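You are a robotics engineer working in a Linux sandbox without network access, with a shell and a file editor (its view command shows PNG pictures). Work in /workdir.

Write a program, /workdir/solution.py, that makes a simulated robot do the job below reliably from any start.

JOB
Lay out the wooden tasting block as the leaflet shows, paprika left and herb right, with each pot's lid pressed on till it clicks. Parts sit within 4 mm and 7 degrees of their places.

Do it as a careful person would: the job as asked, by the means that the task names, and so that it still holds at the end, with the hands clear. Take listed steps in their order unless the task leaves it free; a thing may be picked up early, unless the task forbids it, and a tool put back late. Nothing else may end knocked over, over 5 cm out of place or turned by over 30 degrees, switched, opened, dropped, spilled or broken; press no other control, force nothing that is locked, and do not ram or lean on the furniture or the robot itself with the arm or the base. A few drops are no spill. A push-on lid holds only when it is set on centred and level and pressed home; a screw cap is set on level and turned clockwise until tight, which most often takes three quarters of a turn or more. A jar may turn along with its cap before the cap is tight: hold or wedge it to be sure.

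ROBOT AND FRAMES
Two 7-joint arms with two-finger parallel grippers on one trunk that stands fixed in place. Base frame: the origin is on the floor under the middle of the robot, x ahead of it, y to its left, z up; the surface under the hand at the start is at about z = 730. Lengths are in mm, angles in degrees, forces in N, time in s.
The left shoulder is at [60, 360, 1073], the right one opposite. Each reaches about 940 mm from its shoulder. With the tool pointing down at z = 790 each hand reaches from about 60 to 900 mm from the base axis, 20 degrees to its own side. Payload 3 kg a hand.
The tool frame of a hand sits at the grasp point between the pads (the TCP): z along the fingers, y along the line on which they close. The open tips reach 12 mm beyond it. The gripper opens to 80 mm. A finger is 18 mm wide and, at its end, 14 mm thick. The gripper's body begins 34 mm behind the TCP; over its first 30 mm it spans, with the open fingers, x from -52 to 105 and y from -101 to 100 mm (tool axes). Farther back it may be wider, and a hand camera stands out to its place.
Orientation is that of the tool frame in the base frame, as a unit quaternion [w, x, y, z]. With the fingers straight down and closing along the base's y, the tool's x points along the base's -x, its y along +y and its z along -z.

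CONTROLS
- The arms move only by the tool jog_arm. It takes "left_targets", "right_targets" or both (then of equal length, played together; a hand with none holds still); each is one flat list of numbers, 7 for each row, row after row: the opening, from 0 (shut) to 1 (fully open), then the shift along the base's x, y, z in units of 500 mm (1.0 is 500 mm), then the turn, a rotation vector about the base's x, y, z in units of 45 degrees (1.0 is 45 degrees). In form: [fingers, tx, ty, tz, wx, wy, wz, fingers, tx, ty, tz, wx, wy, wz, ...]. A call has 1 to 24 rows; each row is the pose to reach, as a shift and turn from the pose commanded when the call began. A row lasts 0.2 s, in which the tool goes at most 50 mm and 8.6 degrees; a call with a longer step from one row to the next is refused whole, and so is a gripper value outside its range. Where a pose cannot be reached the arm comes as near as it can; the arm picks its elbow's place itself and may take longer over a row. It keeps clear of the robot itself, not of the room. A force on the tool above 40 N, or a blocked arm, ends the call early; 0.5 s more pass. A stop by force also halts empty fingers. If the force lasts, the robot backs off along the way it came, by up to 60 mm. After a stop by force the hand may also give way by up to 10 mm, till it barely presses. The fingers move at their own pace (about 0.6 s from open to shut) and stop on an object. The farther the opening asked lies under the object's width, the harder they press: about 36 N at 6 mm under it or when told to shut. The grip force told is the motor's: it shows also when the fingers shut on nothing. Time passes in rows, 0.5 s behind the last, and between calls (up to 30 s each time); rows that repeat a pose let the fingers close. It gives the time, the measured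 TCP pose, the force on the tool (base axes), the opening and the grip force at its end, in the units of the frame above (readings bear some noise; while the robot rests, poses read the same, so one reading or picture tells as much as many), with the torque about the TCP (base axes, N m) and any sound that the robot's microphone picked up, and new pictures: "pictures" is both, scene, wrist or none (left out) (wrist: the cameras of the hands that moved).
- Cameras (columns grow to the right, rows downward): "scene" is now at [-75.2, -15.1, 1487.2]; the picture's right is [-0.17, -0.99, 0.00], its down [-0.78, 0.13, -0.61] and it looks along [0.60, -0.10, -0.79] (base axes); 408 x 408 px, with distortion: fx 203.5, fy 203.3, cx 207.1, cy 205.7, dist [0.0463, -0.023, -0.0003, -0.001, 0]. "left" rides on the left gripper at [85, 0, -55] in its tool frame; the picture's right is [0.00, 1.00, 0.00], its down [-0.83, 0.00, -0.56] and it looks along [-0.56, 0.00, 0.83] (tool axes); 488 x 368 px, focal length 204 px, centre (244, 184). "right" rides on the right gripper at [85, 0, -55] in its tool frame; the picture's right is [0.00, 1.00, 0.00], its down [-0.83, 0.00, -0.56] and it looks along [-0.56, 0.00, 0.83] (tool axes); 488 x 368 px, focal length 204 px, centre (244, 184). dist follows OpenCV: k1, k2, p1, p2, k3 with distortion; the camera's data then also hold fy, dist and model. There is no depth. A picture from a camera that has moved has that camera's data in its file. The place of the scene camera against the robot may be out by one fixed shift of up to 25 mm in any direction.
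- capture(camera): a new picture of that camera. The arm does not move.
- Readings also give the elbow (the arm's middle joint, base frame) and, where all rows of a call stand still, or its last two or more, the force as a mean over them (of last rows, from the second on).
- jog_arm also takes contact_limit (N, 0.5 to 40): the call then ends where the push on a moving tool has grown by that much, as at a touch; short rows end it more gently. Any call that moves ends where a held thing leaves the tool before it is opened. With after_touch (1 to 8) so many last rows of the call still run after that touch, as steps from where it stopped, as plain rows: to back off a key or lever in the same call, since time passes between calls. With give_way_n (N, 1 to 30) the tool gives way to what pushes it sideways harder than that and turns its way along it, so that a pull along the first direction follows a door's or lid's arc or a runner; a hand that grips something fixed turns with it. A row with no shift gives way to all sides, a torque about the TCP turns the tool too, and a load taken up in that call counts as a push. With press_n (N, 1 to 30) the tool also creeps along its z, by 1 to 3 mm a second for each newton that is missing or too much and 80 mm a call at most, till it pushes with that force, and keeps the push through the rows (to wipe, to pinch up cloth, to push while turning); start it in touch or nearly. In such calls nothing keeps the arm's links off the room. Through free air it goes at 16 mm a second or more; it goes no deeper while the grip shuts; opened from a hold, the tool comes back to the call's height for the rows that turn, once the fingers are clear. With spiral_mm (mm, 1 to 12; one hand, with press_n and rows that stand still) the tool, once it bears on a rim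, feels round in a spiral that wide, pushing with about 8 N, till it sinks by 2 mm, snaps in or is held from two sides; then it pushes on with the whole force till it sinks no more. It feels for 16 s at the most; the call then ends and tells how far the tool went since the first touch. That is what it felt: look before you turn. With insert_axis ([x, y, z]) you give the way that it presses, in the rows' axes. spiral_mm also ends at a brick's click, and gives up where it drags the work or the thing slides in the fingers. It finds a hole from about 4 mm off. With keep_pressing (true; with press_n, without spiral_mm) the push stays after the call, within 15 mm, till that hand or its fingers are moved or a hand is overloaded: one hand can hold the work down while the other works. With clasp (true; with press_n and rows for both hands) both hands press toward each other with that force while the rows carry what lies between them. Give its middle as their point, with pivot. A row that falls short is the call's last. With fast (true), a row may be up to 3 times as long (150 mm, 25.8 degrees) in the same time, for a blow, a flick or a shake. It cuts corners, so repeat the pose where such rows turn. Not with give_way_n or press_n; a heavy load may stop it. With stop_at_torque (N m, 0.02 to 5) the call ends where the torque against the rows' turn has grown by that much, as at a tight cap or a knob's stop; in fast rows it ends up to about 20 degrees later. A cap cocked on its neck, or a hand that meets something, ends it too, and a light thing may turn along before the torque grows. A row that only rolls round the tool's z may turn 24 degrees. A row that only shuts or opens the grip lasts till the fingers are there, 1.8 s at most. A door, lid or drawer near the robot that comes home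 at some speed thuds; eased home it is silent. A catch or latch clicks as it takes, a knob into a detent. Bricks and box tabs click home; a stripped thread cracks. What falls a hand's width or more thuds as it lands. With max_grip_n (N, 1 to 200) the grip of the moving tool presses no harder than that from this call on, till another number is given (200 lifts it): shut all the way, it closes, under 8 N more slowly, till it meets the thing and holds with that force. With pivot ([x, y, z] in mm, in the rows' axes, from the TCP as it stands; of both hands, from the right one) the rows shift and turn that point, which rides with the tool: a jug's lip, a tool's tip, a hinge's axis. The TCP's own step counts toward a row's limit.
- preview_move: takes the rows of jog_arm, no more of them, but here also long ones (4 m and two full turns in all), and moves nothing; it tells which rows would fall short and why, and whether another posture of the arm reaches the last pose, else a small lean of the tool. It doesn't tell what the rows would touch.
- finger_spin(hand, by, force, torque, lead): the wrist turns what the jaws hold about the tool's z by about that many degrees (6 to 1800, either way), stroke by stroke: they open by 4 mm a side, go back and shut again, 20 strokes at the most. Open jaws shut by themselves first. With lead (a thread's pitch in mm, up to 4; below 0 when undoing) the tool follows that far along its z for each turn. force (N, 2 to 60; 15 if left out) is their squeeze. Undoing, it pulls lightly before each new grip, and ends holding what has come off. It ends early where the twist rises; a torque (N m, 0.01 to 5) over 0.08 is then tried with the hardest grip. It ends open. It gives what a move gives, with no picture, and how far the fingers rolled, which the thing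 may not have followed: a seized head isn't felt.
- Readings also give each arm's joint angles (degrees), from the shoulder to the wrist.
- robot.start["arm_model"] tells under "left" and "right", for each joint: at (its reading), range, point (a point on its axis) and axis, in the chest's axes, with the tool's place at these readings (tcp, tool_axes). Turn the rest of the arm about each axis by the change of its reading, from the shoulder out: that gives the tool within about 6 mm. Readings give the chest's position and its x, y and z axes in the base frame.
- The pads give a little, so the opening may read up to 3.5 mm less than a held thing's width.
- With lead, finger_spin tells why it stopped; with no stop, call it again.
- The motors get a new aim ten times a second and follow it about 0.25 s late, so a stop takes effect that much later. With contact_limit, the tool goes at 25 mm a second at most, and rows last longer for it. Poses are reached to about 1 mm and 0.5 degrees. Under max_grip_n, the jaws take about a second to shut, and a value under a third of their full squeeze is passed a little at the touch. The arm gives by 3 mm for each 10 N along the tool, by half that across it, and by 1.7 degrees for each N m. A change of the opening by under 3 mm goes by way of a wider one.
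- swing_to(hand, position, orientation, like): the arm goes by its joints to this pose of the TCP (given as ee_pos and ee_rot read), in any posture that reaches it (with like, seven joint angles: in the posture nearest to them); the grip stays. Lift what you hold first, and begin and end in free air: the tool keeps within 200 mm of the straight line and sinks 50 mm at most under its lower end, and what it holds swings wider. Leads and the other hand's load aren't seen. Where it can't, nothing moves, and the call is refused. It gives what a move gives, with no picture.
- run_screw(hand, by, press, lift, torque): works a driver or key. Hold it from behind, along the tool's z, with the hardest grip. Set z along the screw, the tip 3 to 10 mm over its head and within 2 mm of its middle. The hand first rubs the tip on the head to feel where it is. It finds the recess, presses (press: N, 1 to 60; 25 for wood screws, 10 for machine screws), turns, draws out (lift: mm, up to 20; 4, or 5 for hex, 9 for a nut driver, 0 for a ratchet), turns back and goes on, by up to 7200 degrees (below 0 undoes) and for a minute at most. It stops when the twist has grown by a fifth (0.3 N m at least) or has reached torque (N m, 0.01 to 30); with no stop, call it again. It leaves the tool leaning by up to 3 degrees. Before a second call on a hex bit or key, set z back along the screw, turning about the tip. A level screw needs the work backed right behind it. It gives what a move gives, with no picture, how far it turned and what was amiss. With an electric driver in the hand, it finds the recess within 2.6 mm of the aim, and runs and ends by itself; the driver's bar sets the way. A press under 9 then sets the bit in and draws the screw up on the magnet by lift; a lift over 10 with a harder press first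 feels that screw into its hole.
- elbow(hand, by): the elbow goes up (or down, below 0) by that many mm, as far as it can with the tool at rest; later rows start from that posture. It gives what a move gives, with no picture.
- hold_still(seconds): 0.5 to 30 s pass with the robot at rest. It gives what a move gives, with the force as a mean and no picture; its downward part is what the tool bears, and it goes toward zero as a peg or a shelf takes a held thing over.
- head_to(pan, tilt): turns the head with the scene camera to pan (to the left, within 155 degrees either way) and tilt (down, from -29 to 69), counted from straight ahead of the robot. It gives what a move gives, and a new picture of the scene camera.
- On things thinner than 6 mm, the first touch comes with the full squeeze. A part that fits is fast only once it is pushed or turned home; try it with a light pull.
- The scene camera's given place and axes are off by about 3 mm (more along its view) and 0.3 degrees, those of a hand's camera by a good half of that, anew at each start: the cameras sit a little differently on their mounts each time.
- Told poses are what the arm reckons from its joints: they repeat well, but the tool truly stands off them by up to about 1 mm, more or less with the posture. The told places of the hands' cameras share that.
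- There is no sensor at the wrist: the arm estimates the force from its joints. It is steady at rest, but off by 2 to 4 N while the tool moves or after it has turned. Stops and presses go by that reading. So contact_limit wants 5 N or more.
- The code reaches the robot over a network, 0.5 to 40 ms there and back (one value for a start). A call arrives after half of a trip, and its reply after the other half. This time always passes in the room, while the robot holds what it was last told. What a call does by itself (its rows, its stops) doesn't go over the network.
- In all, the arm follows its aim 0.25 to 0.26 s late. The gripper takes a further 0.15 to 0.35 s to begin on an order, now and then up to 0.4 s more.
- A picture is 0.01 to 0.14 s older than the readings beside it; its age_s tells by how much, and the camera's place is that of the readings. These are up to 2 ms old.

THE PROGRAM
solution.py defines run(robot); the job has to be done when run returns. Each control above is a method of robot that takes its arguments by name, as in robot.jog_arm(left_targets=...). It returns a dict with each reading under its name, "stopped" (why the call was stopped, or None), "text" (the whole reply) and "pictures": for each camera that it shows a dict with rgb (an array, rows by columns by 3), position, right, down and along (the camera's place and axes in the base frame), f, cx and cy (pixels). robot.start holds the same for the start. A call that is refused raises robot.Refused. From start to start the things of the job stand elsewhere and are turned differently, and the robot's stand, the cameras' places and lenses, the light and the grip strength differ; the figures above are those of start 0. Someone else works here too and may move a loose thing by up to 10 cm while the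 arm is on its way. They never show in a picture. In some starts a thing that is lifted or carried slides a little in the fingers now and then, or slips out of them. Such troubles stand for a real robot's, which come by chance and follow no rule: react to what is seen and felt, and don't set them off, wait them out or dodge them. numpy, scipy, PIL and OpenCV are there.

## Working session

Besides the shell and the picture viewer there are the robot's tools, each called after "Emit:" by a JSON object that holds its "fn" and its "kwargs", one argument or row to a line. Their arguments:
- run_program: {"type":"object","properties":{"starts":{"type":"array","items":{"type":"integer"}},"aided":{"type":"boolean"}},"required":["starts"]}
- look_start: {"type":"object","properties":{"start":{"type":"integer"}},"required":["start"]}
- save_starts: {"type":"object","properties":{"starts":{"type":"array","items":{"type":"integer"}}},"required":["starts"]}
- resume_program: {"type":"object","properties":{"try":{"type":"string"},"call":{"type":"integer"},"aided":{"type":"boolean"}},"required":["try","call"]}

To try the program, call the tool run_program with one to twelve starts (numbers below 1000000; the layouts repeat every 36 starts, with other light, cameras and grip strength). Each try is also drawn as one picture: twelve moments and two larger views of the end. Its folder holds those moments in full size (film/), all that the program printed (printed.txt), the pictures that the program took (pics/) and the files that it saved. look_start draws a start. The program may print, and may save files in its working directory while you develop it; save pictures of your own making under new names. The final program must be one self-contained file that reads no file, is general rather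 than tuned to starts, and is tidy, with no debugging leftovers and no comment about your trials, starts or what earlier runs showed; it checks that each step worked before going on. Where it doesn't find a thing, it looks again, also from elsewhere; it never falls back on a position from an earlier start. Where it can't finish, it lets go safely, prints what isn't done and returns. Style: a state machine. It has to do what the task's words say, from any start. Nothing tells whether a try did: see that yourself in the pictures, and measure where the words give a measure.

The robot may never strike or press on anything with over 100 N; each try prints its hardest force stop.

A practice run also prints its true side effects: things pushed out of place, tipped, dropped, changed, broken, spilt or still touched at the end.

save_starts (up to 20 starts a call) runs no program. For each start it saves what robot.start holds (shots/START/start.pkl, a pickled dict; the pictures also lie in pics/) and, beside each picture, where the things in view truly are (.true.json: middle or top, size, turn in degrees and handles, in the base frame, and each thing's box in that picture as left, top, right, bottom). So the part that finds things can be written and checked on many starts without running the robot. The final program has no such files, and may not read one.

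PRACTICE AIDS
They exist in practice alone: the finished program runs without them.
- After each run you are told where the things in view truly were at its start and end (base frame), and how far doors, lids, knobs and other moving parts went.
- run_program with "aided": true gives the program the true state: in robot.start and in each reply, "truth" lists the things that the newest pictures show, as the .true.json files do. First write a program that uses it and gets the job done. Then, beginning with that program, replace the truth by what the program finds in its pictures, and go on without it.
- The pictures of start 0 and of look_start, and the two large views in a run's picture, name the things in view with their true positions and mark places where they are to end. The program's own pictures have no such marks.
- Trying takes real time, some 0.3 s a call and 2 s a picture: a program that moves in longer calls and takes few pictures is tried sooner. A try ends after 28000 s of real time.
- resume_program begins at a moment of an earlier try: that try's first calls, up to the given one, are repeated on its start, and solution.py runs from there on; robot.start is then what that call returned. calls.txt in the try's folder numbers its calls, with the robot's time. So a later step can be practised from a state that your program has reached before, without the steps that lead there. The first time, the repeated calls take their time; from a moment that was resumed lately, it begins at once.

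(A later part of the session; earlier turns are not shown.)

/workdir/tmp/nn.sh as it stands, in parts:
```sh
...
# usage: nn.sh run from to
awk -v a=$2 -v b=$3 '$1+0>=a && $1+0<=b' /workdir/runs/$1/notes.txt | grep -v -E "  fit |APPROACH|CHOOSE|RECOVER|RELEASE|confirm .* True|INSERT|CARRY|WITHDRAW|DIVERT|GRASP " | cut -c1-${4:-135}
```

Emit:
{"fn": "run_program", "kwargs": {
  "starts": [265,266,267,268,269,270,272,273,274,275,276,277]
}}

```text
start 265: the program ran to its end; ended at 540 s after 356 calls; force stops 0; side effects: none; picture: runs/028_start265/film.png
truly, at the start (base frame, mm): tasting block middle [564.0, -125.0, 752.0], turned 144.0 degrees; paprika cracker middle [576.0, -299.0, 777.0], turned -90.0 degrees; paprika cracker middle [576.0, 173.0, 777.0], turned -90.0 degrees; paprika cracker middle [577.0, -355.0, 777.0], turned -90.0 degrees; paprika dip pot middle [691.0, 153.0, 759.0], turned -168.0 degrees; tasting spoon middle [558.0, 67.0, 785.0], turned -90.0 degrees; paprika sign middle [595.0, -400.0, 776.0], turned -90.0 degrees; herb cracker middle [576.0, 201.0, 777.0], turned -90.0 degrees; herb cracker middle [576.0, -327.0, 777.0], turned -90.0 degrees; herb cracker middle [576.0, 145.0, 777.0], turned -90.0 degrees; herb dip pot middle [778.0, -274.0, 759.0], turned -133.0 degrees; tasting spoon middle [559.0, -433.0, 785.0], turned -90.0 degrees; herb sign middle [594.0, 100.0, 776.0], turned -90.0 degrees; orange pot lid middle [675.0, -435.0, 746.0], turned -22.0 degrees; green pot lid middle [799.0, 171.0, 746.0], turned -21.0 degrees; slotted holder middle [576.0, 134.0, 750.0], turned -90.0 degrees
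truly, at the end (base frame, mm): tasting block middle [565.0, -125.0, 752.0], turned 144.0 degrees; paprika cracker middle [581.0, -178.0, 779.0], turned 144.0 degrees; paprika cracker middle [560.0, -163.0, 779.0], turned 144.0 degrees; paprika cracker middle [604.0, -196.0, 779.0], turned 144.0 degrees; paprika dip pot middle [622.0, -121.0, 765.0], turned -116.0 degrees; tasting spoon middle [671.0, -155.0, 787.0], turned 144.0 degrees; paprika sign middle [631.0, -216.0, 778.0], turned 144.0 degrees; herb cracker middle [527.0, -139.0, 779.0], turned 144.0 degrees; herb cracker middle [485.0, -108.0, 779.0], turned 144.0 degrees; herb cracker middle [506.0, -124.0, 779.0], turned 144.0 degrees; herb dip pot middle [551.0, -67.0, 765.0], turned -93.0 degrees; tasting spoon middle [503.0, -32.0, 787.0], turned 144.0 degrees; herb sign middle [457.0, -89.0, 778.0], turned 144.0 degrees; orange pot lid middle [622.0, -121.0, 783.0], turned 53.0 degrees; green pot lid middle [551.0, -67.0, 783.0], turned -108.0 degrees; slotted holder middle [577.0, -366.0, 750.0], turned -90.0 degrees
Done: every part is in its place, and both lids clicked.

start 266: the program ran to its end; ended at 614 s after 373 calls; force stops 0; side effects: none; picture: runs/028_start266/film.png
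truly, at the start (base frame, mm): tasting block middle [718.0, -84.0, 752.0], turned -175.0 degrees; paprika cracker middle [675.0, -293.0, 777.0], turned -90.0 degrees; paprika cracker middle [675.0, 179.0, 777.0], turned -90.0 degrees; paprika cracker middle [675.0, -349.0, 777.0], turned -90.0 degrees; paprika dip pot middle [883.0, 48.0, 759.0], turned -62.0 degrees; tasting spoon middle [657.0, 73.0, 785.0], turned -90.0 degrees; paprika sign middle [693.0, -394.0, 776.0], turned -90.0 degrees; herb cracker middle [675.0, 207.0, 777.0], turned -90.0 degrees; herb cracker middle [675.0, -321.0, 777.0], turned -90.0 degrees; herb cracker middle [675.0, 151.0, 777.0], turned -90.0 degrees; herb dip pot middle [800.0, -350.0, 759.0], turned -23.0 degrees; tasting spoon middle [657.0, -427.0, 785.0], turned -90.0 degrees; herb sign middle [693.0, 106.0, 776.0], turned -90.0 degrees; orange pot lid middle [821.0, -459.0, 746.0], turned -113.0 degrees; green pot lid middle [808.0, 203.0, 746.0], turned 39.0 degrees; slotted holder middle [675.0, -360.0, 750.0], turned -90.0 degrees
truly, at the end (base frame, mm): tasting block middle [718.0, -84.0, 752.0], turned -175.0 degrees; paprika cracker middle [742.0, -116.0, 779.0], turned -175.0 degrees; paprika cracker middle [794.0, -113.0, 779.0], turned -175.0 degrees; paprika cracker middle [769.0, -115.0, 779.0], turned -175.0 degrees; paprika dip pot middle [760.0, -41.0, 765.0], turned -176.0 degrees; tasting spoon middle [818.0, -37.0, 787.0], turned -175.0 degrees; paprika sign middle [828.0, -109.0, 778.0], turned -175.0 degrees; herb cracker middle [674.0, -121.0, 779.0], turned -175.0 degrees; herb cracker middle [702.0, -120.0, 779.0], turned -175.0 degrees; herb cracker middle [648.0, -123.0, 779.0], turned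 -175.0 degrees; herb dip pot middle [669.0, -49.0, 765.0], turned 66.0 degrees; tasting spoon middle [610.0, -54.0, 787.0], turned -175.0 degrees; herb sign middle [614.0, -127.0, 778.0], turned -175.0 degrees; orange pot lid middle [760.0, -41.0, 783.0], turned -36.0 degrees; green pot lid middle [669.0, -49.0, 783.0], turned -12.0 degrees; slotted holder middle [675.0, -360.0, 750.0], turned -90.0 degrees
Done: every part is in its place, and both lids clicked.

start 267: the program ran to its end; ended at 592 s after 392 calls; force stops 0; side effects: none; picture: runs/028_start267/film.png
truly, at the start (base frame, mm): tasting block middle [705.0, -96.0, 752.0], turned -92.0 degrees; paprika cracker middle [659.0, -288.0, 777.0], turned -91.0 degrees; paprika cracker middle [669.0, 184.0, 777.0], turned -91.0 degrees; paprika cracker middle [658.0, -344.0, 777.0], turned -91.0 degrees; paprika dip pot middle [748.0, 95.0, 759.0], turned -56.0 degrees; tasting spoon middle [649.0, 79.0, 785.0], turned -91.0 degrees; paprika sign middle [675.0, -389.0, 776.0], turned -91.0 degrees; herb cracker middle [670.0, 212.0, 777.0], turned -91.0 degrees; herb cracker middle [658.0, -316.0, 777.0], turned -91.0 degrees; herb cracker middle [669.0, 156.0, 777.0], turned -91.0 degrees; herb dip pot middle [835.0, -219.0, 759.0], turned -31.0 degrees; tasting spoon middle [638.0, -421.0, 785.0], turned -91.0 degrees; herb sign middle [686.0, 111.0, 776.0], turned -91.0 degrees; orange pot lid middle [748.0, -399.0, 746.0], turned -133.0 degrees; green pot lid middle [888.0, 169.0, 746.0], turned 96.0 degrees; slotted holder middle [668.0, 145.0, 750.0], turned -91.0 degrees
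truly, at the end (base frame, mm): tasting block middle [705.0, -96.0, 752.0], turned -92.0 degrees; paprika cracker middle [741.0, -74.0, 779.0], turned -92.0 degrees; paprika cracker middle [742.0, -49.0, 779.0], turned -92.0 degrees; paprika dip pot middle [670.0, -50.0, 765.0], turned 81.0 degrees; paprika sign middle [744.0, 10.0, 778.0], turned -92.0 degrees; herb cracker middle [737.0, -170.0, 779.0], turned -92.0 degrees; herb cracker middle [739.0, -118.0, 779.0], turned -92.0 degrees; herb cracker middle [738.0, -143.0, 780.0], turned -92.0 degrees; herb dip pot middle [666.0, -138.0, 765.0], turned 6.0 degrees; tasting spoon middle [663.0, -198.0, 787.0], turned -92.0 degrees; herb sign middle [737.0, -206.0, 778.0], turned -92.0 degrees; orange pot lid middle [670.0, -50.0, 783.0], turned -118.0 degrees; green pot lid middle [666.0, -138.0, 783.0], turned 177.0 degrees; slotted holder middle [657.0, -355.0, 750.0], turned -91.0 degrees; red cloth middle [740.0, -614.0, 735.0], its own corners [[875.0, -543.0, 731.0], [868.0, -689.0, 731.0], [617.0, -714.0, 731.0], [610.0, -578.0, 731.0]], 56% lying open; cream cloth middle [757.0, 400.0, 739.0], its own corners [[634.0, 305.0, 731.0], [641.0, 456.0, 731.0], [879.0, 501.0, 731.0], [878.0, 340.0, 731.0]], 43% lying open
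Done: every part is in its place, and both lids clicked.

start 268: the program ran to its end; ended at 536 s after 364 calls; force stops 0; side effects: none; picture: runs/028_start268/film.png
truly, at the start (base frame, mm): tasting block middle [660.0, -223.0, 752.0], turned -35.0 degrees; paprika cracker middle [665.0, -397.0, 777.0], turned -91.0 degrees; paprika cracker middle [671.0, 75.0, 777.0], turned -91.0 degrees; paprika cracker middle [664.0, -453.0, 777.0], turned -91.0 degrees; paprika dip pot middle [834.0, -6.0, 759.0], turned -38.0 degrees; tasting spoon middle [652.0, -30.0, 785.0], turned -91.0 degrees; paprika sign middle [681.0, -498.0, 776.0], turned -91.0 degrees; herb cracker middle [672.0, 103.0, 777.0], turned -91.0 degrees; herb cracker middle [664.0, -425.0, 777.0], turned -91.0 degrees; herb cracker middle [671.0, 47.0, 777.0], turned -91.0 degrees; herb dip pot middle [861.0, -344.0, 759.0], turned -14.0 degrees; tasting spoon middle [645.0, -530.0, 785.0], turned -91.0 degrees; herb sign middle [688.0, 2.0, 776.0], turned -91.0 degrees; orange pot lid middle [868.0, -550.0, 746.0], turned -15.0 degrees; green pot lid middle [823.0, 115.0, 746.0], turned -157.0 degrees; slotted holder middle [671.0, 36.0, 750.0], turned -91.0 degrees
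truly, at the end (base frame, mm): tasting block middle [660.0, -223.0, 752.0], turned -35.0 degrees; paprika cracker middle [662.0, -183.0, 779.0], turned -35.0 degrees; paprika cracker middle [620.0, -153.0, 779.0], turned -35.0 degrees; paprika cracker middle [641.0, -168.0, 779.0], turned -35.0 degrees; paprika dip pot middle [602.0, -230.0, 765.0], turned -35.0 degrees; tasting spoon middle [723.0, -315.0, 787.0], turned -35.0 degrees; paprika sign middle [592.0, -133.0, 778.0], turned -35.0 degrees; herb cracker middle [698.0, -209.0, 779.0], turned -35.0 degrees; herb cracker middle [720.0, -223.0, 779.0], turned -35.0 degrees; herb cracker middle [741.0, -238.0, 779.0], turned -35.0 degrees; herb dip pot middle [676.0, -282.0, 765.0], turned 37.0 degrees; tasting spoon middle [553.0, -195.0, 787.0], turned -35.0 degrees; herb sign middle [770.0, -257.0, 778.0], turned -35.0 degrees; orange pot lid middle [602.0, -230.0, 783.0], turned 11.0 degrees; green pot lid middle [676.0, -282.0, 783.0], turned -160.0 degrees; slotted holder middle [664.0, -464.0, 750.0], turned -91.0 degrees
Done: every part is in its place, and both lids clicked.

start 269: the program ran to its end; ended at 587 s after 374 calls; force stops 0; side effects: none; picture: runs/028_start269/film.png
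truly, at the start (base frame, mm): tasting block middle [723.0, -134.0, 752.0], turned 83.0 degrees; paprika cracker middle [619.0, -307.0, 777.0], turned -90.0 degrees; paprika cracker middle [621.0, 165.0, 777.0], turned -90.0 degrees; paprika cracker middle [619.0, -363.0, 777.0], turned -90.0 degrees; paprika dip pot middle [779.0, 76.0, 759.0], turned -46.0 degrees; tasting spoon middle [603.0, 60.0, 785.0], turned -90.0 degrees; paprika sign middle [637.0, -408.0, 776.0], turned -90.0 degrees; herb cracker middle [621.0, 193.0, 777.0], turned -90.0 degrees; herb cracker middle [619.0, -335.0, 777.0], turned -90.0 degrees; herb cracker middle [621.0, 137.0, 777.0], turned -90.0 degrees; herb dip pot middle [748.0, -393.0, 759.0], turned 28.0 degrees; tasting spoon middle [601.0, -440.0, 785.0], turned -90.0 degrees; herb sign middle [639.0, 92.0, 776.0], turned -90.0 degrees; orange pot lid middle [829.0, -440.0, 746.0], turned 30.0 degrees; green pot lid middle [798.0, 160.0, 746.0], turned -32.0 degrees; slotted holder middle [621.0, 126.0, 750.0], turned -90.0 degrees
truly, at the end (base frame, mm): tasting block middle [723.0, -134.0, 752.0], turned 83.0 degrees; paprika cracker middle [687.0, -152.0, 779.0], turned 83.0 degrees; paprika cracker middle [680.0, -204.0, 779.0], turned 83.0 degrees; paprika cracker middle [683.0, -175.0, 779.0], turned 83.0 degrees; paprika dip pot middle [755.0, -182.0, 765.0], turned 71.0 degrees; tasting spoon middle [775.0, -36.0, 787.0], turned 83.0 degrees; paprika sign middle [675.0, -237.0, 778.0], turned 83.0 degrees; herb cracker middle [693.0, -108.0, 779.0], turned 83.0 degrees; herb cracker middle [696.0, -83.0, 779.0], turned 83.0 degrees; tasting spoon middle [749.0, -242.0, 787.0], turned 83.0 degrees; herb sign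 middle [702.0, -23.0, 778.0], turned 83.0 degrees; orange pot lid middle [755.0, -182.0, 783.0], turned 35.0 degrees; green pot lid middle [766.0, -94.0, 783.0], turned -85.0 degrees; slotted holder middle [619.0, -374.0, 750.0], turned -90.0 degrees; red cloth middle [690.0, -614.0, 735.0], its own corners [[825.0, -543.0, 731.0], [818.0, -689.0, 731.0], [567.0, -714.0, 731.0], [560.0, -578.0, 731.0]], 56% lying open; cream cloth middle [707.0, 400.0, 739.0], its own corners [[584.0, 305.0, 731.0], [591.0, 456.0, 731.0], [829.0, 501.0, 731.0], [828.0, 340.0, 731.0]], 43% lying open
Done: every part is in its place, and both lids clicked.

start 270: the program ran to its end; ended at 671 s after 462 calls; force stops 0; side effects: none; picture: runs/028_start270/film.png
truly, at the start (base frame, mm): tasting block middle [657.0, -39.0, 752.0], turned 178.0 degrees; paprika cracker middle [614.0, -286.0, 777.0], turned -90.0 degrees; paprika cracker middle [617.0, 186.0, 777.0], turned -90.0 degrees; paprika cracker middle [614.0, -342.0, 777.0], turned -90.0 degrees; paprika dip pot middle [835.0, 160.0, 759.0], turned 50.0 degrees; tasting spoon middle [598.0, 80.0, 785.0], turned -90.0 degrees; paprika sign middle [632.0, -387.0, 776.0], turned -90.0 degrees; herb cracker middle [617.0, 214.0, 777.0], turned -90.0 degrees; herb cracker middle [614.0, -314.0, 777.0], turned -90.0 degrees; herb cracker middle [616.0, 158.0, 777.0], turned -90.0 degrees; herb dip pot middle [770.0, -188.0, 759.0], turned -132.0 degrees; tasting spoon middle [595.0, -420.0, 785.0], turned -90.0 degrees; herb sign middle [634.0, 113.0, 776.0], turned -90.0 degrees; orange pot lid middle [757.0, -385.0, 746.0], turned -108.0 degrees; green pot lid middle [742.0, 186.0, 746.0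], turned -90.0 degrees; slotted holder middle [614.0, -353.0, 750.0], turned -90.0 degrees
truly, at the end (base frame, mm): tasting block middle [658.0, -39.0, 752.0], turned 178.0 degrees; paprika cracker middle [731.0, -76.0, 779.0], turned 178.0 degrees; paprika cracker middle [679.0, -75.0, 779.0], turned 178.0 degrees; paprika cracker middle [705.0, -76.0, 779.0], turned 178.0 degrees; paprika dip pot middle [705.0, -2.0, 765.0], turned -25.0 degrees; tasting spoon middle [537.0, 4.0, 769.0], turned 178.0 degrees; paprika sign middle [764.0, -78.0, 778.0], turned 177.0 degrees; herb cracker middle [635.0, -72.0, 779.0], turned 178.0 degrees; herb cracker middle [582.0, -71.0, 779.0], turned 177.0 degrees; herb cracker middle [609.0, -71.0, 779.0], turned 178.0 degrees; herb dip pot middle [615.0, 1.0, 765.0], turned -8.0 degrees; tasting spoon middle [595.0, -420.0, 785.0], turned -90.0 degrees; herb sign middle [549.0, -70.0, 778.0], turned 178.0 degrees; orange pot lid middle [705.0, -2.0, 783.0], turned -33.0 degrees; green pot lid middle [615.0, 1.0, 783.0], turned 176.0 degrees; slotted holder middle [614.0, -353.0, 750.0], turned -90.0 degrees
INSERT: the spoon did not go in
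INSERT: the spoon did not go in
INSERT: the spoon did not go in
Not done: 1 x paprika spoon

start 272: the program ran to its end; ended at 683 s after 384 calls; force stops 0; side effects: none; picture: runs/028_start272/film.png
truly, at the start (base frame, mm): tasting block middle [666.0, -93.0, 752.0], turned 174.0 degrees; paprika cracker middle [725.0, -243.0, 777.0], turned -90.0 degrees; paprika cracker middle [725.0, 229.0, 777.0], turned -90.0 degrees; paprika cracker middle [725.0, -299.0, 777.0], turned -90.0 degrees; paprika dip pot middle [811.0, 109.0, 759.0], turned -148.0 degrees; tasting spoon middle [707.0, 123.0, 785.0], turned -90.0 degrees; paprika sign middle [743.0, -344.0, 776.0], turned -90.0 degrees; herb cracker middle [725.0, 257.0, 777.0], turned -90.0 degrees; herb cracker middle [725.0, -271.0, 777.0], turned -90.0 degrees; herb cracker middle [725.0, 201.0, 777.0], turned -90.0 degrees; herb dip pot middle [838.0, -377.0, 759.0], turned 104.0 degrees; tasting spoon middle [707.0, -377.0, 785.0], turned -90.0 degrees; herb sign middle [743.0, 156.0, 776.0], turned -90.0 degrees; orange pot lid middle [940.0, -393.0, 746.0], turned 33.0 degrees; green pot lid middle [822.0, 194.0, 746.0], turned -157.0 degrees; slotted holder middle [725.0, 190.0, 750.0], turned -90.0 degrees
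truly, at the end (base frame, mm): tasting block middle [666.0, -93.0, 752.0], turned 174.0 degrees; paprika cracker middle [685.0, -129.0, 779.0], turned 174.0 degrees; paprika cracker middle [737.0, -135.0, 779.0], turned 174.0 degrees; paprika cracker middle [711.0, -131.0, 779.0], turned 174.0 degrees; paprika dip pot middle [715.0, -59.0, 765.0], turned 160.0 degrees; tasting spoon middle [567.0, -45.0, 787.0], turned 174.0 degrees; paprika sign middle [770.0, -138.0, 778.0], turned 174.0 degrees; herb cracker middle [642.0, -126.0, 779.0], turned 174.0 degrees; herb cracker middle [589.0, -119.0, 779.0], turned 174.0 degrees; herb cracker middle [618.0, -123.0, 779.0], turned 174.0 degrees; herb dip pot middle [626.0, -51.0, 765.0], turned -166.0 degrees; tasting spoon middle [774.0, -65.0, 787.0], turned 174.0 degrees; herb sign middle [555.0, -117.0, 778.0], turned 174.0 degrees; orange pot lid middle [715.0, -59.0, 783.0], turned -34.0 degrees; green pot lid middle [626.0, -51.0, 783.0], turned 135.0 degrees; slotted holder middle [725.0, -310.0, 750.0], turned -90.0 degrees
GRASP: the right hand was stopped: stopped in row 1 (right hand): the held thing left the tool; the commanded pose is now the measured one
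Done: every part is in its place, and both lids clicked.

start 273: the program ran to its end; ended at 511 s after 347 calls; force stops 0; side effects: none; picture: runs/028_start273/film.png
truly, at the start (base frame, mm): tasting block middle [655.0, -210.0, 752.0], turned -90.0 degrees; paprika cracker middle [625.0, -393.0, 777.0], turned -90.0 degrees; paprika cracker middle [625.0, 79.0, 777.0], turned -90.0 degrees; paprika cracker middle [625.0, -449.0, 777.0], turned -90.0 degrees; paprika dip pot middle [719.0, 60.0, 759.0], turned -54.0 degrees; tasting spoon middle [607.0, -27.0, 785.0], turned -90.0 degrees; paprika sign middle [643.0, -494.0, 776.0], turned -90.0 degrees; herb cracker middle [625.0, 107.0, 777.0], turned -90.0 degrees; herb cracker middle [625.0, -421.0, 777.0], turned -90.0 degrees; herb cracker middle [625.0, 51.0, 777.0], turned -90.0 degrees; herb dip pot middle [776.0, -341.0, 759.0], turned -165.0 degrees; tasting spoon middle [607.0, -527.0, 785.0], turned -90.0 degrees; herb sign middle [643.0, 6.0, 776.0], turned -90.0 degrees; orange pot lid middle [729.0, -442.0, 746.0], turned -77.0 degrees; green pot lid middle [770.0, 144.0, 746.0], turned -90.0 degrees; slotted holder middle [625.0, -460.0, 750.0], turned -90.0 degrees
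truly, at the end (base frame, mm): tasting block middle [655.0, -210.0, 752.0], turned -90.0 degrees; paprika cracker middle [691.0, -187.0, 779.0], turned -90.0 degrees; paprika cracker middle [689.0, -135.0, 779.0], turned -90.0 degrees; paprika cracker middle [690.0, -161.0, 779.0], turned -90.0 degrees; paprika dip pot middle [618.0, -165.0, 765.0], turned 151.0 degrees; tasting spoon middle [617.0, -107.0, 787.0], turned -91.0 degrees; paprika sign middle [690.0, -101.0, 778.0], turned -90.0 degrees; herb cracker middle [690.0, -231.0, 779.0], turned -90.0 degrees; herb cracker middle [689.0, -257.0, 779.0], turned -90.0 degrees; herb cracker middle [689.0, -283.0, 779.0], turned -90.0 degrees; herb dip pot middle [618.0, -255.0, 765.0], turned -156.0 degrees; tasting spoon middle [617.0, -314.0, 787.0], turned -90.0 degrees; herb sign middle [691.0, -318.0, 778.0], turned -90.0 degrees; orange pot lid middle [618.0, -165.0, 783.0], turned -66.0 degrees; green pot lid middle [618.0, -255.0, 783.0], turned -91.0 degrees; slotted holder middle [625.0, -459.0, 750.0], turned -90.0 degrees
Done: every part is in its place, and both lids clicked.

start 274: the program ran to its end; ended at 765 s after 473 calls; force stops 0; side effects: none; picture: runs/028_start274/film.png
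truly, at the start (base frame, mm): tasting block middle [626.0, -242.0, 752.0], turned 19.0 degrees; paprika cracker middle [675.0, -393.0, 777.0], turned -90.0 degrees; paprika cracker middle [675.0, 79.0, 777.0], turned -90.0 degrees; paprika cracker middle [675.0, -449.0, 777.0], turned -90.0 degrees; paprika dip pot middle [760.0, 21.0, 759.0], turned -157.0 degrees; tasting spoon middle [657.0, -27.0, 785.0], turned -90.0 degrees; paprika sign middle [693.0, -494.0, 776.0], turned -90.0 degrees; herb cracker middle [675.0, 107.0, 777.0], turned -90.0 degrees; herb cracker middle [675.0, -421.0, 777.0], turned -90.0 degrees; herb cracker middle [675.0, 51.0, 777.0], turned -90.0 degrees; herb dip pot middle [859.0, -416.0, 759.0], turned 171.0 degrees; tasting spoon middle [657.0, -527.0, 785.0], turned -90.0 degrees; herb sign middle [693.0, 6.0, 776.0], turned -90.0 degrees; orange pot lid middle [808.0, -556.0, 746.0], turned 26.0 degrees; green pot lid middle [824.0, 102.0, 746.0], turned -132.0 degrees; slotted holder middle [675.0, 40.0, 750.0], turned -90.0 degrees
truly, at the end (base frame, mm): tasting block middle [627.0, -242.0, 752.0], turned 19.0 degrees; paprika cracker middle [594.0, -214.0, 779.0], turned 19.0 degrees; paprika cracker middle [546.0, -232.0, 779.0], turned 19.0 degrees; paprika cracker middle [570.0, -223.0, 779.0], turned 19.0 degrees; paprika dip pot middle [597.0, -291.0, 765.0], turned -60.0 degrees; tasting spoon middle [737.0, -245.0, 787.0], turned 19.0 degrees; paprika sign middle [513.0, -243.0, 778.0], turned 18.0 degrees; herb cracker middle [637.0, -201.0, 779.0], turned 19.0 degrees; herb cracker middle [661.0, -192.0, 779.0], turned 19.0 degrees; herb cracker middle [686.0, -184.0, 779.0], turned 19.0 degrees; herb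 dip pot middle [682.0, -262.0, 765.0], turned -86.0 degrees; tasting spoon middle [541.0, -310.0, 787.0], turned 17.0 degrees; herb sign middle [717.0, -173.0, 778.0], turned 19.0 degrees; orange pot lid middle [597.0, -291.0, 783.0], turned -27.0 degrees; green pot lid middle [682.0, -262.0, 783.0], turned 122.0 degrees; slotted holder middle [675.0, -459.0, 750.0], turned -90.0 degrees
Done: every part is in its place, and both lids clicked.

start 275: the program ran to its end; ended at 503 s after 338 calls; force stops 0; side effects: none; picture: runs/028_start275/film.png
truly, at the start (base frame, mm): tasting block middle [558.0, -124.0, 752.0], turned -18.0 degrees; paprika cracker middle [573.0, -328.0, 777.0], turned -89.0 degrees; paprika cracker middle [567.0, 144.0, 777.0], turned -89.0 degrees; paprika cracker middle [574.0, -384.0, 777.0], turned -89.0 degrees; paprika dip pot middle [733.0, 87.0, 759.0], turned 73.0 degrees; tasting spoon middle [551.0, 37.0, 785.0], turned -89.0 degrees; paprika sign middle [592.0, -429.0, 776.0], turned -89.0 degrees; herb cracker middle [567.0, 172.0, 777.0], turned -89.0 degrees; herb cracker middle [573.0, -356.0, 777.0], turned -89.0 degrees; herb cracker middle [568.0, 116.0, 777.0], turned -89.0 degrees; herb dip pot middle [755.0, -355.0, 759.0], turned -15.0 degrees; tasting spoon middle [557.0, -463.0, 785.0], turned -89.0 degrees; herb sign middle [586.0, 71.0, 776.0], turned -89.0 degrees; orange pot lid middle [694.0, -497.0, 746.0], turned -163.0 degrees; green pot lid middle [762.0, 188.0, 746.0], turned 83.0 degrees; slotted holder middle [574.0, -395.0, 750.0], turned -89.0 degrees
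truly, at the end (base frame, mm): tasting block middle [557.0, -124.0, 752.0], turned -18.0 degrees; paprika cracker middle [547.0, -84.0, 779.0], turned -18.0 degrees; paprika cracker middle [497.0, -68.0, 779.0], turned -18.0 degrees; paprika cracker middle [522.0, -76.0, 779.0], turned -18.0 degrees; paprika dip pot middle [503.0, -147.0, 765.0], turned -13.0 degrees; tasting spoon middle [447.0, -128.0, 787.0], turned -17.0 degrees; paprika sign middle [464.0, -57.0, 778.0], turned -18.0 degrees; herb cracker middle [589.0, -97.0, 779.0], turned -18.0 degrees; herb cracker middle [613.0, -105.0, 779.0], turned -18.0 degrees; herb cracker middle [638.0, -114.0, 779.0], turned -18.0 degrees; herb dip pot middle [589.0, -175.0, 765.0], turned -101.0 degrees; tasting spoon middle [644.0, -192.0, 787.0], turned -18.0 degrees; herb sign middle [670.0, -124.0, 778.0], turned -18.0 degrees; orange pot lid middle [503.0, -147.0, 783.0], turned -95.0 degrees; green pot lid middle [589.0, -175.0, 783.0], turned 7.0 degrees; slotted holder middle [574.0, -395.0, 750.0], turned -89.0 degrees
Done: every part is in its place, and both lids clicked.

start 276: the program ran to its end; ended at 499 s after 334 calls; force stops 0; side effects: none; picture: runs/028_start276/film.png
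truly, at the start (base frame, mm): tasting block middle [555.0, -155.0, 752.0], turned 5.0 degrees; paprika cracker middle [625.0, -343.0, 777.0], turned -90.0 degrees; paprika cracker middle [625.0, 129.0, 777.0], turned -90.0 degrees; paprika cracker middle [625.0, -399.0, 777.0], turned -90.0 degrees; paprika dip pot middle [742.0, -60.0, 759.0], turned -64.0 degrees; tasting spoon middle [607.0, 23.0, 785.0], turned -90.0 degrees; paprika sign middle [643.0, -444.0, 776.0], turned -90.0 degrees; herb cracker middle [625.0, 157.0, 777.0], turned -90.0 degrees; herb cracker middle [625.0, -371.0, 777.0], turned -90.0 degrees; herb cracker middle [625.0, 101.0, 777.0], turned -90.0 degrees; herb dip pot middle [715.0, -339.0, 759.0], turned -14.0 degrees; tasting spoon middle [607.0, -477.0, 785.0], turned -90.0 degrees; herb sign middle [643.0, 56.0, 776.0], turned -90.0 degrees; orange pot lid middle [805.0, -389.0, 746.0], turned -152.0 degrees; green pot lid middle [737.0, 79.0, 746.0], turned 85.0 degrees; slotted holder middle [625.0, -410.0, 750.0], turned -90.0 degrees
truly, at the end (base frame, mm): tasting block middle [555.0, -155.0, 752.0], turned 5.0 degrees; paprika cracker middle [531.0, -123.0, 779.0], turned 5.0 degrees; paprika cracker middle [479.0, -126.0, 779.0], turned 5.0 degrees; paprika cracker middle [507.0, -125.0, 780.0], turned 5.0 degrees; paprika dip pot middle [515.0, -197.0, 765.0], turned -142.0 degrees; tasting spoon middle [452.0, -202.0, 787.0], turned 8.0 degrees; paprika sign middle [444.0, -130.0, 778.0], turned 5.0 degrees; herb cracker middle [575.0, -118.0, 779.0], turned 5.0 degrees; herb cracker middle [601.0, -117.0, 779.0], turned 5.0 degrees; herb cracker middle [627.0, -114.0, 779.0], turned 5.0 degrees; herb dip pot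 middle [605.0, -188.0, 765.0], turned -89.0 degrees; tasting spoon middle [662.0, -183.0, 787.0], turned 5.0 degrees; herb sign middle [660.0, -109.0, 778.0], turned 5.0 degrees; orange pot lid middle [515.0, -197.0, 783.0], turned -70.0 degrees; green pot lid middle [605.0, -188.0, 783.0], turned 46.0 degrees; slotted holder middle [625.0, -410.0, 750.0], turned -90.0 degrees
Done: every part is in its place, and both lids clicked.

start 277: the program ran to its end; ended at 538 s after 360 calls; force stops 0; side effects: none; picture: runs/028_start277/film.png
truly, at the start (base frame, mm): tasting block middle [573.0, -72.0, 752.0], turned -3.0 degrees; paprika cracker middle [573.0, -309.0, 777.0], turned -89.0 degrees; paprika cracker middle [568.0, 163.0, 777.0], turned -89.0 degrees; paprika cracker middle [573.0, -365.0, 777.0], turned -89.0 degrees; paprika dip pot middle [760.0, 178.0, 759.0], turned -71.0 degrees; tasting spoon middle [551.0, 57.0, 785.0], turned -89.0 degrees; paprika sign middle [592.0, -409.0, 776.0], turned -89.0 degrees; herb cracker middle [568.0, 191.0, 777.0], turned -89.0 degrees; herb cracker middle [573.0, -337.0, 777.0], turned -89.0 degrees; herb cracker middle [569.0, 135.0, 777.0], turned -89.0 degrees; herb dip pot middle [758.0, -292.0, 759.0], turned -16.0 degrees; tasting spoon middle [556.0, -443.0, 785.0], turned -89.0 degrees; herb sign middle [587.0, 91.0, 776.0], turned -89.0 degrees; orange pot lid middle [781.0, -412.0, 746.0], turned 142.0 degrees; green pot lid middle [669.0, 244.0, 744.0], turned 37.0 degrees; slotted holder middle [569.0, 124.0, 750.0], turned -89.0 degrees
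truly, at the end (base frame, mm): tasting block middle [573.0, -72.0, 752.0], turned -3.0 degrees; paprika cracker middle [553.0, -35.0, 779.0], turned -3.0 degrees; paprika cracker middle [501.0, -33.0, 779.0], turned -3.0 degrees; paprika cracker middle [527.0, -34.0, 779.0], turned -3.0 degrees; paprika dip pot middle [525.0, -107.0, 765.0], turned -146.0 degrees; tasting spoon middle [467.0, -104.0, 787.0], turned -4.0 degrees; paprika sign middle [467.0, -30.0, 778.0], turned -3.0 degrees; herb cracker middle [595.0, -38.0, 780.0], turned -3.0 degrees; herb cracker middle [623.0, -39.0, 779.0], turned -3.0 degrees; herb cracker middle [648.0, -41.0, 779.0], turned -3.0 degrees; herb dip pot middle [617.0, -111.0, 765.0], turned -102.0 degrees; tasting spoon middle [675.0, -116.0, 787.0], turned -3.0 degrees; orange pot lid middle [525.0, -107.0, 783.0], turned -141.0 degrees; green pot lid middle [617.0, -111.0, 783.0], turned 63.0 degrees; slotted holder middle [574.0, -376.0, 750.0], turned -89.0 degrees; red cloth middle [640.0, -614.0, 735.0], its own corners [[775.0, -543.0, 731.0], [768.0, -689.0, 731.0], [517.0, -714.0, 731.0], [510.0, -578.0, 731.0]], 56% lying open
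Done: every part is in its place, and both lids clicked.
```

```bash
cd /workdir; grep -E "SETBACK|SEEK|STOPPED|HEARD.*thud|LOST" runs/028_*/notes.txt | sed 's/runs\///; s/\/notes.txt//' | cut -c1-130; awk '/plan spoon/{f=1} f' runs/028_start270/notes.txt | cut -c1-165
```

```text
028_start266: 526.1 #317   STOPPED stopped in row 2 (left hand): it sank and bears again, or is held from two sides; the commanded
028_start267: 519.5 #340   STOPPED stopped in row 2 (right hand): it sank and bears again, or is held from two sides; the commande
028_start270: 512.0 #341   SETBACK the spoon did not go in
028_start270: 561.2 #380   SETBACK the spoon did not go in
028_start270: 611.4 #419   SETBACK the spoon did not go in
028_start272: 241.9 #157   STOPPED stopped in row 1 (right hand): the held thing left the tool; the commanded pose is now the meas
028_start272: 242.6 #157   SETBACK the right hand was stopped: stopped in row 1 (right hand): the held thing left the tool; the co
028_start272: 247.0 #160 SEEK pic 36
028_start273: 399.8 #269   STOPPED stopped in row 2 (right hand): it sank and bears again, or is held from two sides; the commande
028_start274: 460.6 #308   STOPPED stopped in row 2 (right hand): it sank and bears again, or is held from two sides; the commande
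028_start274: 616.2 #406 SEEK pic 87
028_start276: 388.2 #257   STOPPED stopped in row 2 (right hand): it sank and bears again, or is held from two sides; the commande
 444.8 #291   plan spoon right cost 10 tilt -0 from (598.2 81.5 744.0 y-90.4 l0.0) to block (763.4 -4.4 746.0 y177.7 l0.0) spin 0 
 444.8 #291 APPROACH SPOON pic 69
 453.7 #297     fit holder 1 n181 s1.00 l1.00 d0.17 a0.97 move -2.6 0.1 0.05 (616.8 151.0 760.0 y-90.4 l0.0)
 455.5 #299     fit holder 2 n249 s0.81 l0.54 d0.17 a0.92 move -0.0 -0.1 -0.00 (616.7 151.0 760.0 y-90.4 l0.0)
 455.5 #299 GRASP SPOON pic 71
 463.5 #304   held op 5.4
 463.5 #304 CARRY SPOON pic 71
 466.4 #306     fit block 1 n83 s0.99 l0.99 d0.27 a0.98 move 0.5 -0.1 -0.08 (657.5 -38.1 764.0 y177.6 l0.0)
 468.3 #308     fit block 2 n152 s0.99 l1.00 d0.21 a0.99 move 0.2 0.1 -0.09 (657.3 -38.2 764.0 y177.5 l0.0)
 468.3 #308 INSERT SPOON pic 73
 472.5 #310     touch 8 left 18.4 op 5.4
 478.2 #313     touch 8 left 18.5 op 5.4
 481.8 #316     touch 8 left 18.6 op 5.4
 485.4 #319     touch 8 left 18.4 op 5.4
 488.9 #322     touch 8 left 18.5 op 5.4
 492.5 #325     touch 8 left 18.4 op 5.4
 496.2 #328     touch 8 left 18.4 op 5.4
 499.6 #331     touch 8 left 18.4 op 5.4
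 503.5 #334     touch 8 left 18.8 op 5.4
 507.1 #337     touch 8 left 18.6 op 5.4
 510.9 #340     touch 8 left 18.4 op 5.4
 512.0 #341   SETBACK the spoon did not go in
 512.0 #341 RECOVER SPOON pic 73
 515.4 #343 DIVERT SPOON pic 73
 515.4 #343   plan spoon right cost 6 tilt -0 from (765.9 -4.2 850.1 y177.4 l0.1) to block (762.9 -4.7 746.0 y177.5 l0.0) spin 0 
 515.4 #343 CARRY SPOON pic 73
 516.2 #345     fit block 1 n81 s0.96 l0.96 d0.29 a1.00 move -0.0 -0.4 0.02 (657.4 -37.9 764.0 y177.6 l0.0)
 518.1 #347     fit block 2 n148 s0.97 l0.97 d0.23 a0.99 move 0.3 0.1 -0.07 (657.0 -38.0 764.0 y177.5 l0.0)
 518.1 #347 INSERT SPOON pic 75
 522.2 #349     touch 8 left 18.6 op 5.4
 527.9 #352     touch 8 left 18.7 op 5.4
 531.5 #355     touch 8 left 18.6 op 5.4
 535.1 #358     touch 8 left 18.5 op 5.4
 538.5 #361     touch 8 left 18.7 op 5.4
 542.1 #364     touch 8 left 18.5 op 5.4
 545.5 #367     touch 8 left 18.7 op 5.4
 549.1 #370     touch 8 left 18.6 op 5.4
 553.0 #373     touch 8 left 18.5 op 5.4
 556.4 #376     touch 8 left 18.6 op 5.4
 560.1 #379     touch 8 left 18.5 op 5.4
 561.2 #380   SETBACK the spoon did not go in
 561.2 #380 RECOVER SPOON pic 75
 564.7 #382 DIVERT SPOON pic 75
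 564.7 #382   plan spoon right cost 6 tilt 0 from (765.9 -4.1 849.6 y177.3 l0.0) to block (762.6 -4.6 746.0 y177.5 l0.0) spin 0 
 564.7 #382 CARRY SPOON pic 75
 565.5 #384     fit block 1 n81 s0.95 l0.95 d0.28 a1.00 move -0.8 0.5 0.14 (657.8 -38.5 764.0 y177.6 l0.0)
 567.3 #386     fit block 2 n140 s0.90 l0.93 d0.18 a1.00 move -0.1 -0.5 -0.02 (658.0 -38.0 764.0 y177.6 l0.0)
 567.3 #386 INSERT SPOON pic 77
 571.6 #388     touch 8 left 18.7 op 5.4
 577.3 #391     touch 8 left 18.3 op 5.4
 581.1 #394     touch 8 left 18.4 op 5.4
 584.8 #397     touch 8 left 18.2 op 5.4
 588.2 #400     touch 8 left 18.5 op 5.4
 591.7 #403     touch 8 left 18.2 op 5.4
 595.4 #406     touch 8 left 18.1 op 5.4
 599.0 #409     touch 8 left 17.9 op 5.4
 602.9 #412     touch 8 left 17.9 op 5.4
 606.5 #415     touch 8 left 17.6 op 5.4
 610.3 #418     touch 8 left 17.7 op 5.4
 611.4 #419   SETBACK the spoon did not go in
 611.4 #419 RECOVER SPOON pic 77
 614.6 #421 DIVERT SPOON pic 77
 614.6 #421   plan spoon right cost 1 tilt -0 from (766.4 -4.3 849.8 y177.3 l0.1) to holder (598.3 84.1 744.0 y-90.4 l0.0) spin 0 
 614.6 #421 CARRY SPOON pic 77
 617.4 #423     fit holder 1 n151 s1.00 l1.00 d0.23 a0.98 move 3.7 -0.4 -0.01 (616.3 147.3 760.0 y-90.4 l0.0)
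 619.2 #425     fit holder 2 n224 s0.89 l0.73 d0.20 a0.99 move -0.2 0.0 0.14 (616.3 147.5 760.0 y-90.2 l0.0)
 619.2 #425 INSERT SPOON pic 79
 623.5 #427     touch 8 left 15.2 op 5.4
 630.3 #430     touch 8 left -5.7 op 5.8
 630.3 #430 RELEASE SPOON pic 79
 633.1 #433     fit holder 1 n102 s0.98 l0.98 d0.28 a0.87 move -1.1 0.1 0.15 (616.3 148.6 760.0 y-90.1 l0.0)
 633.1 #433     confirm spoon True 0.55
 634.8 #434 CHOOSE pic 80
 634.8 #434   plan spoon right cost 2 tilt -0 from (598.2 81.7 744.0 y-90.1 l0.0) to block (555.6 4.4 746.0 y177.6 l0.0) spin 0 
 634.8 #434 APPROACH SPOON pic 80
 636.7 #437     fit holder 1 n177 s0.98 l0.98 d0.20 a0.93 move 0.1 0.1 -0.21 (616.4 148.5 760.0 y-90.3 l0.0)
 638.5 #439     fit holder 2 n301 s0.98 l0.98 d0.14 a0.88 move -0.1 0.1 -0.02 (616.5 148.6 760.0 y-90.3 l0.0)
 638.5 #439 GRASP SPOON pic 82
 646.7 #444   held op 4.0
 646.7 #444 CARRY SPOON pic 82
 649.4 #446     fit block 1 n75 s0.82 l0.82 d0.29 a1.00 move -0.0 0.2 0.00 (658.0 -38.1 764.0 y177.6 l0.0)
 651.2 #448     fit block 2 n121 s0.73 l0.63 d0.23 a1.00 move 0.1 -0.0 0.05 (657.9 -38.1 764.0 y177.7 l0.0)
 651.2 #448 INSERT SPOON pic 84
 656.4 #450     touch 8 left 5.4 op 4.0
 656.4 #450 RELEASE SPOON pic 84
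 659.5 #453     fit block 1 n50 s0.83 l0.83 d0.34 a1.00 move -0.2 -0.0 -0.13 (658.1 -38.1 764.0 y177.5 l0.0)
 659.5 #453     confirm spoon True 0.65
 661.0 #454 CHOOSE pic 85
 661.0 #454 INSPECT pic 85
 666.9 #460     fit block 3 n375 s0.97 l0.95 d0.10 a1.00 move -0.0 -0.5 0.04 (658.1 -37.6 764.0 y177.6 l0.0)
 666.9 #460     confirm paprika cracker True 1.00
 666.9 #460     confirm paprika cracker True 1.00
 666.9 #460     confirm paprika cracker True 0.99
 666.9 #460     confirm herb cracker True 1.00
 666.9 #460     confirm herb cracker True 1.00
 666.9 #460     confirm herb cracker True 0.99
 666.9 #460     confirm paprika sign True 0.84
 666.9 #460     confirm herb sign True 0.99
 666.9 #460     confirm spoon True 0.97
 666.9 #460 FINISH pic 88
 671.1 #462 END cpu 29
```

```bash
cd /workdir; python3 tmp/rv.py 1.0 3 028_start270:69:holder 028_start270:70:holder 028_start270:71 028_start270:72 028_start270:78 028_start270:79 028_start270:81 028_start270:83 028_start270:84; grep "mount" runs/028_start270/notes.txt; grep "fit holder" runs/028_start270/notes.txt | cut -c1-120 | head -20
```

```text
  52.6 #35   mount left [-0.8  1.8 -0. ] [ 1.41 -0.37  0.19] [0.03 0.09 0.  ]
  52.6 #35   mount right [0. 0. 0.] [ 0.91 -2.04  0.66] [ 0.1   0.03 -0.03]
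  69.5 #38     fit holder 1 n71 s1.00 l1.00 d0.23 a1.00 move 0.3 1.1 0.29 (617.8 148.3 760.0 y-90.0 l0.0)
  71.1 #40     fit holder 2 n109 s0.83 l0.98 d0.18 a1.00 move 0.0 -0.8 -0.28 (617.0 148.3 760.0 y-90.3 l0.0)
 102.1 #60     fit holder 1 n58 s1.00 l1.00 d0.34 a1.00 move -0.9 -0.1 -0.01 (613.8 -351.1 760.0 y-90.2 l0.0)
 103.7 #62     fit holder 2 n105 s0.92 l0.84 d0.26 a1.00 move 0.2 0.2 0.02 (614.0 -351.3 760.0 y-90.2 l0.0)
 131.5 #80     fit holder 1 n96 s0.99 l0.99 d0.20 a1.00 move 0.5 1.3 0.16 (615.3 -351.8 760.0 y-90.1 l0.0)
 133.1 #82     fit holder 2 n160 s0.81 l0.78 d0.14 a1.00 move 0.0 -0.8 -0.29 (614.5 -351.9 760.0 y-90.3 l0.0)
 165.6 #103     fit holder 1 n95 s0.99 l0.99 d0.20 a1.00 move -0.2 0.2 0.18 (617.2 148.5 760.0 y-90.1 l0.0)
 167.5 #105     fit holder 2 n187 s0.96 l0.94 d0.12 a1.00 move -0.0 -0.2 -0.01 (617.1 148.6 760.0 y-90.1 l0.0)
 193.2 #123     fit holder 1 n125 s1.00 l1.00 d0.17 a1.00 move -0.3 -0.2 0.13 (616.9 148.9 760.0 y-90.0 l0.0)
 194.9 #125     fit holder 2 n243 s0.98 l0.95 d0.11 a1.00 move 0.2 -0.0 -0.03 (616.9 148.6 760.0 y-90.0 l0.0)
 224.7 #145     fit holder 1 n125 s0.99 l0.99 d0.16 a1.00 move -0.2 0.1 0.09 (614.6 -351.6 760.0 y-90.3 l0.0)
 226.3 #147     fit holder 2 n242 s0.96 l0.94 d0.12 a1.00 move 0.1 -0.3 0.11 (614.3 -351.7 760.0 y-90.1 l0.0)
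 255.6 #165     fit holder 1 n137 s0.87 l0.87 d0.20 a1.00 move 0.6 0.4 0.01 (614.6 -352.3 760.0 y-90.1 l0.0)
 257.4 #167     fit holder 2 n211 s0.83 l0.78 d0.16 a1.00 move 0.1 -0.0 0.02 (614.6 -352.4 760.0 y-90.1 l0.0)
 285.1 #185     fit holder 1 n152 s0.96 l0.96 d0.17 a0.91 move 0.3 -0.0 -0.41 (616.8 148.4 760.0 y-90.4 l0.0)
 286.9 #187     fit holder 2 n239 s0.94 l0.92 d0.13 a0.90 move 0.0 -0.1 -0.02 (616.7 148.4 760.0 y-90.4 l0.0)
 453.7 #297     fit holder 1 n181 s1.00 l1.00 d0.17 a0.97 move -2.6 0.1 0.05 (616.8 151.0 760.0 y-90.4 l0.0)
 455.5 #299     fit holder 2 n249 s0.81 l0.54 d0.17 a0.92 move -0.0 -0.1 -0.00 (616.7 151.0 760.0 y-90.4 l0.0)
 617.4 #423     fit holder 1 n151 s1.00 l1.00 d0.23 a0.98 move 3.7 -0.4 -0.01 (616.3 147.3 760.0 y-90.4 l0.0)
 619.2 #425     fit holder 2 n224 s0.89 l0.73 d0.20 a0.99 move -0.2 0.0 0.14 (616.3 147.5 760.0 y-90.2 l0.0)
```

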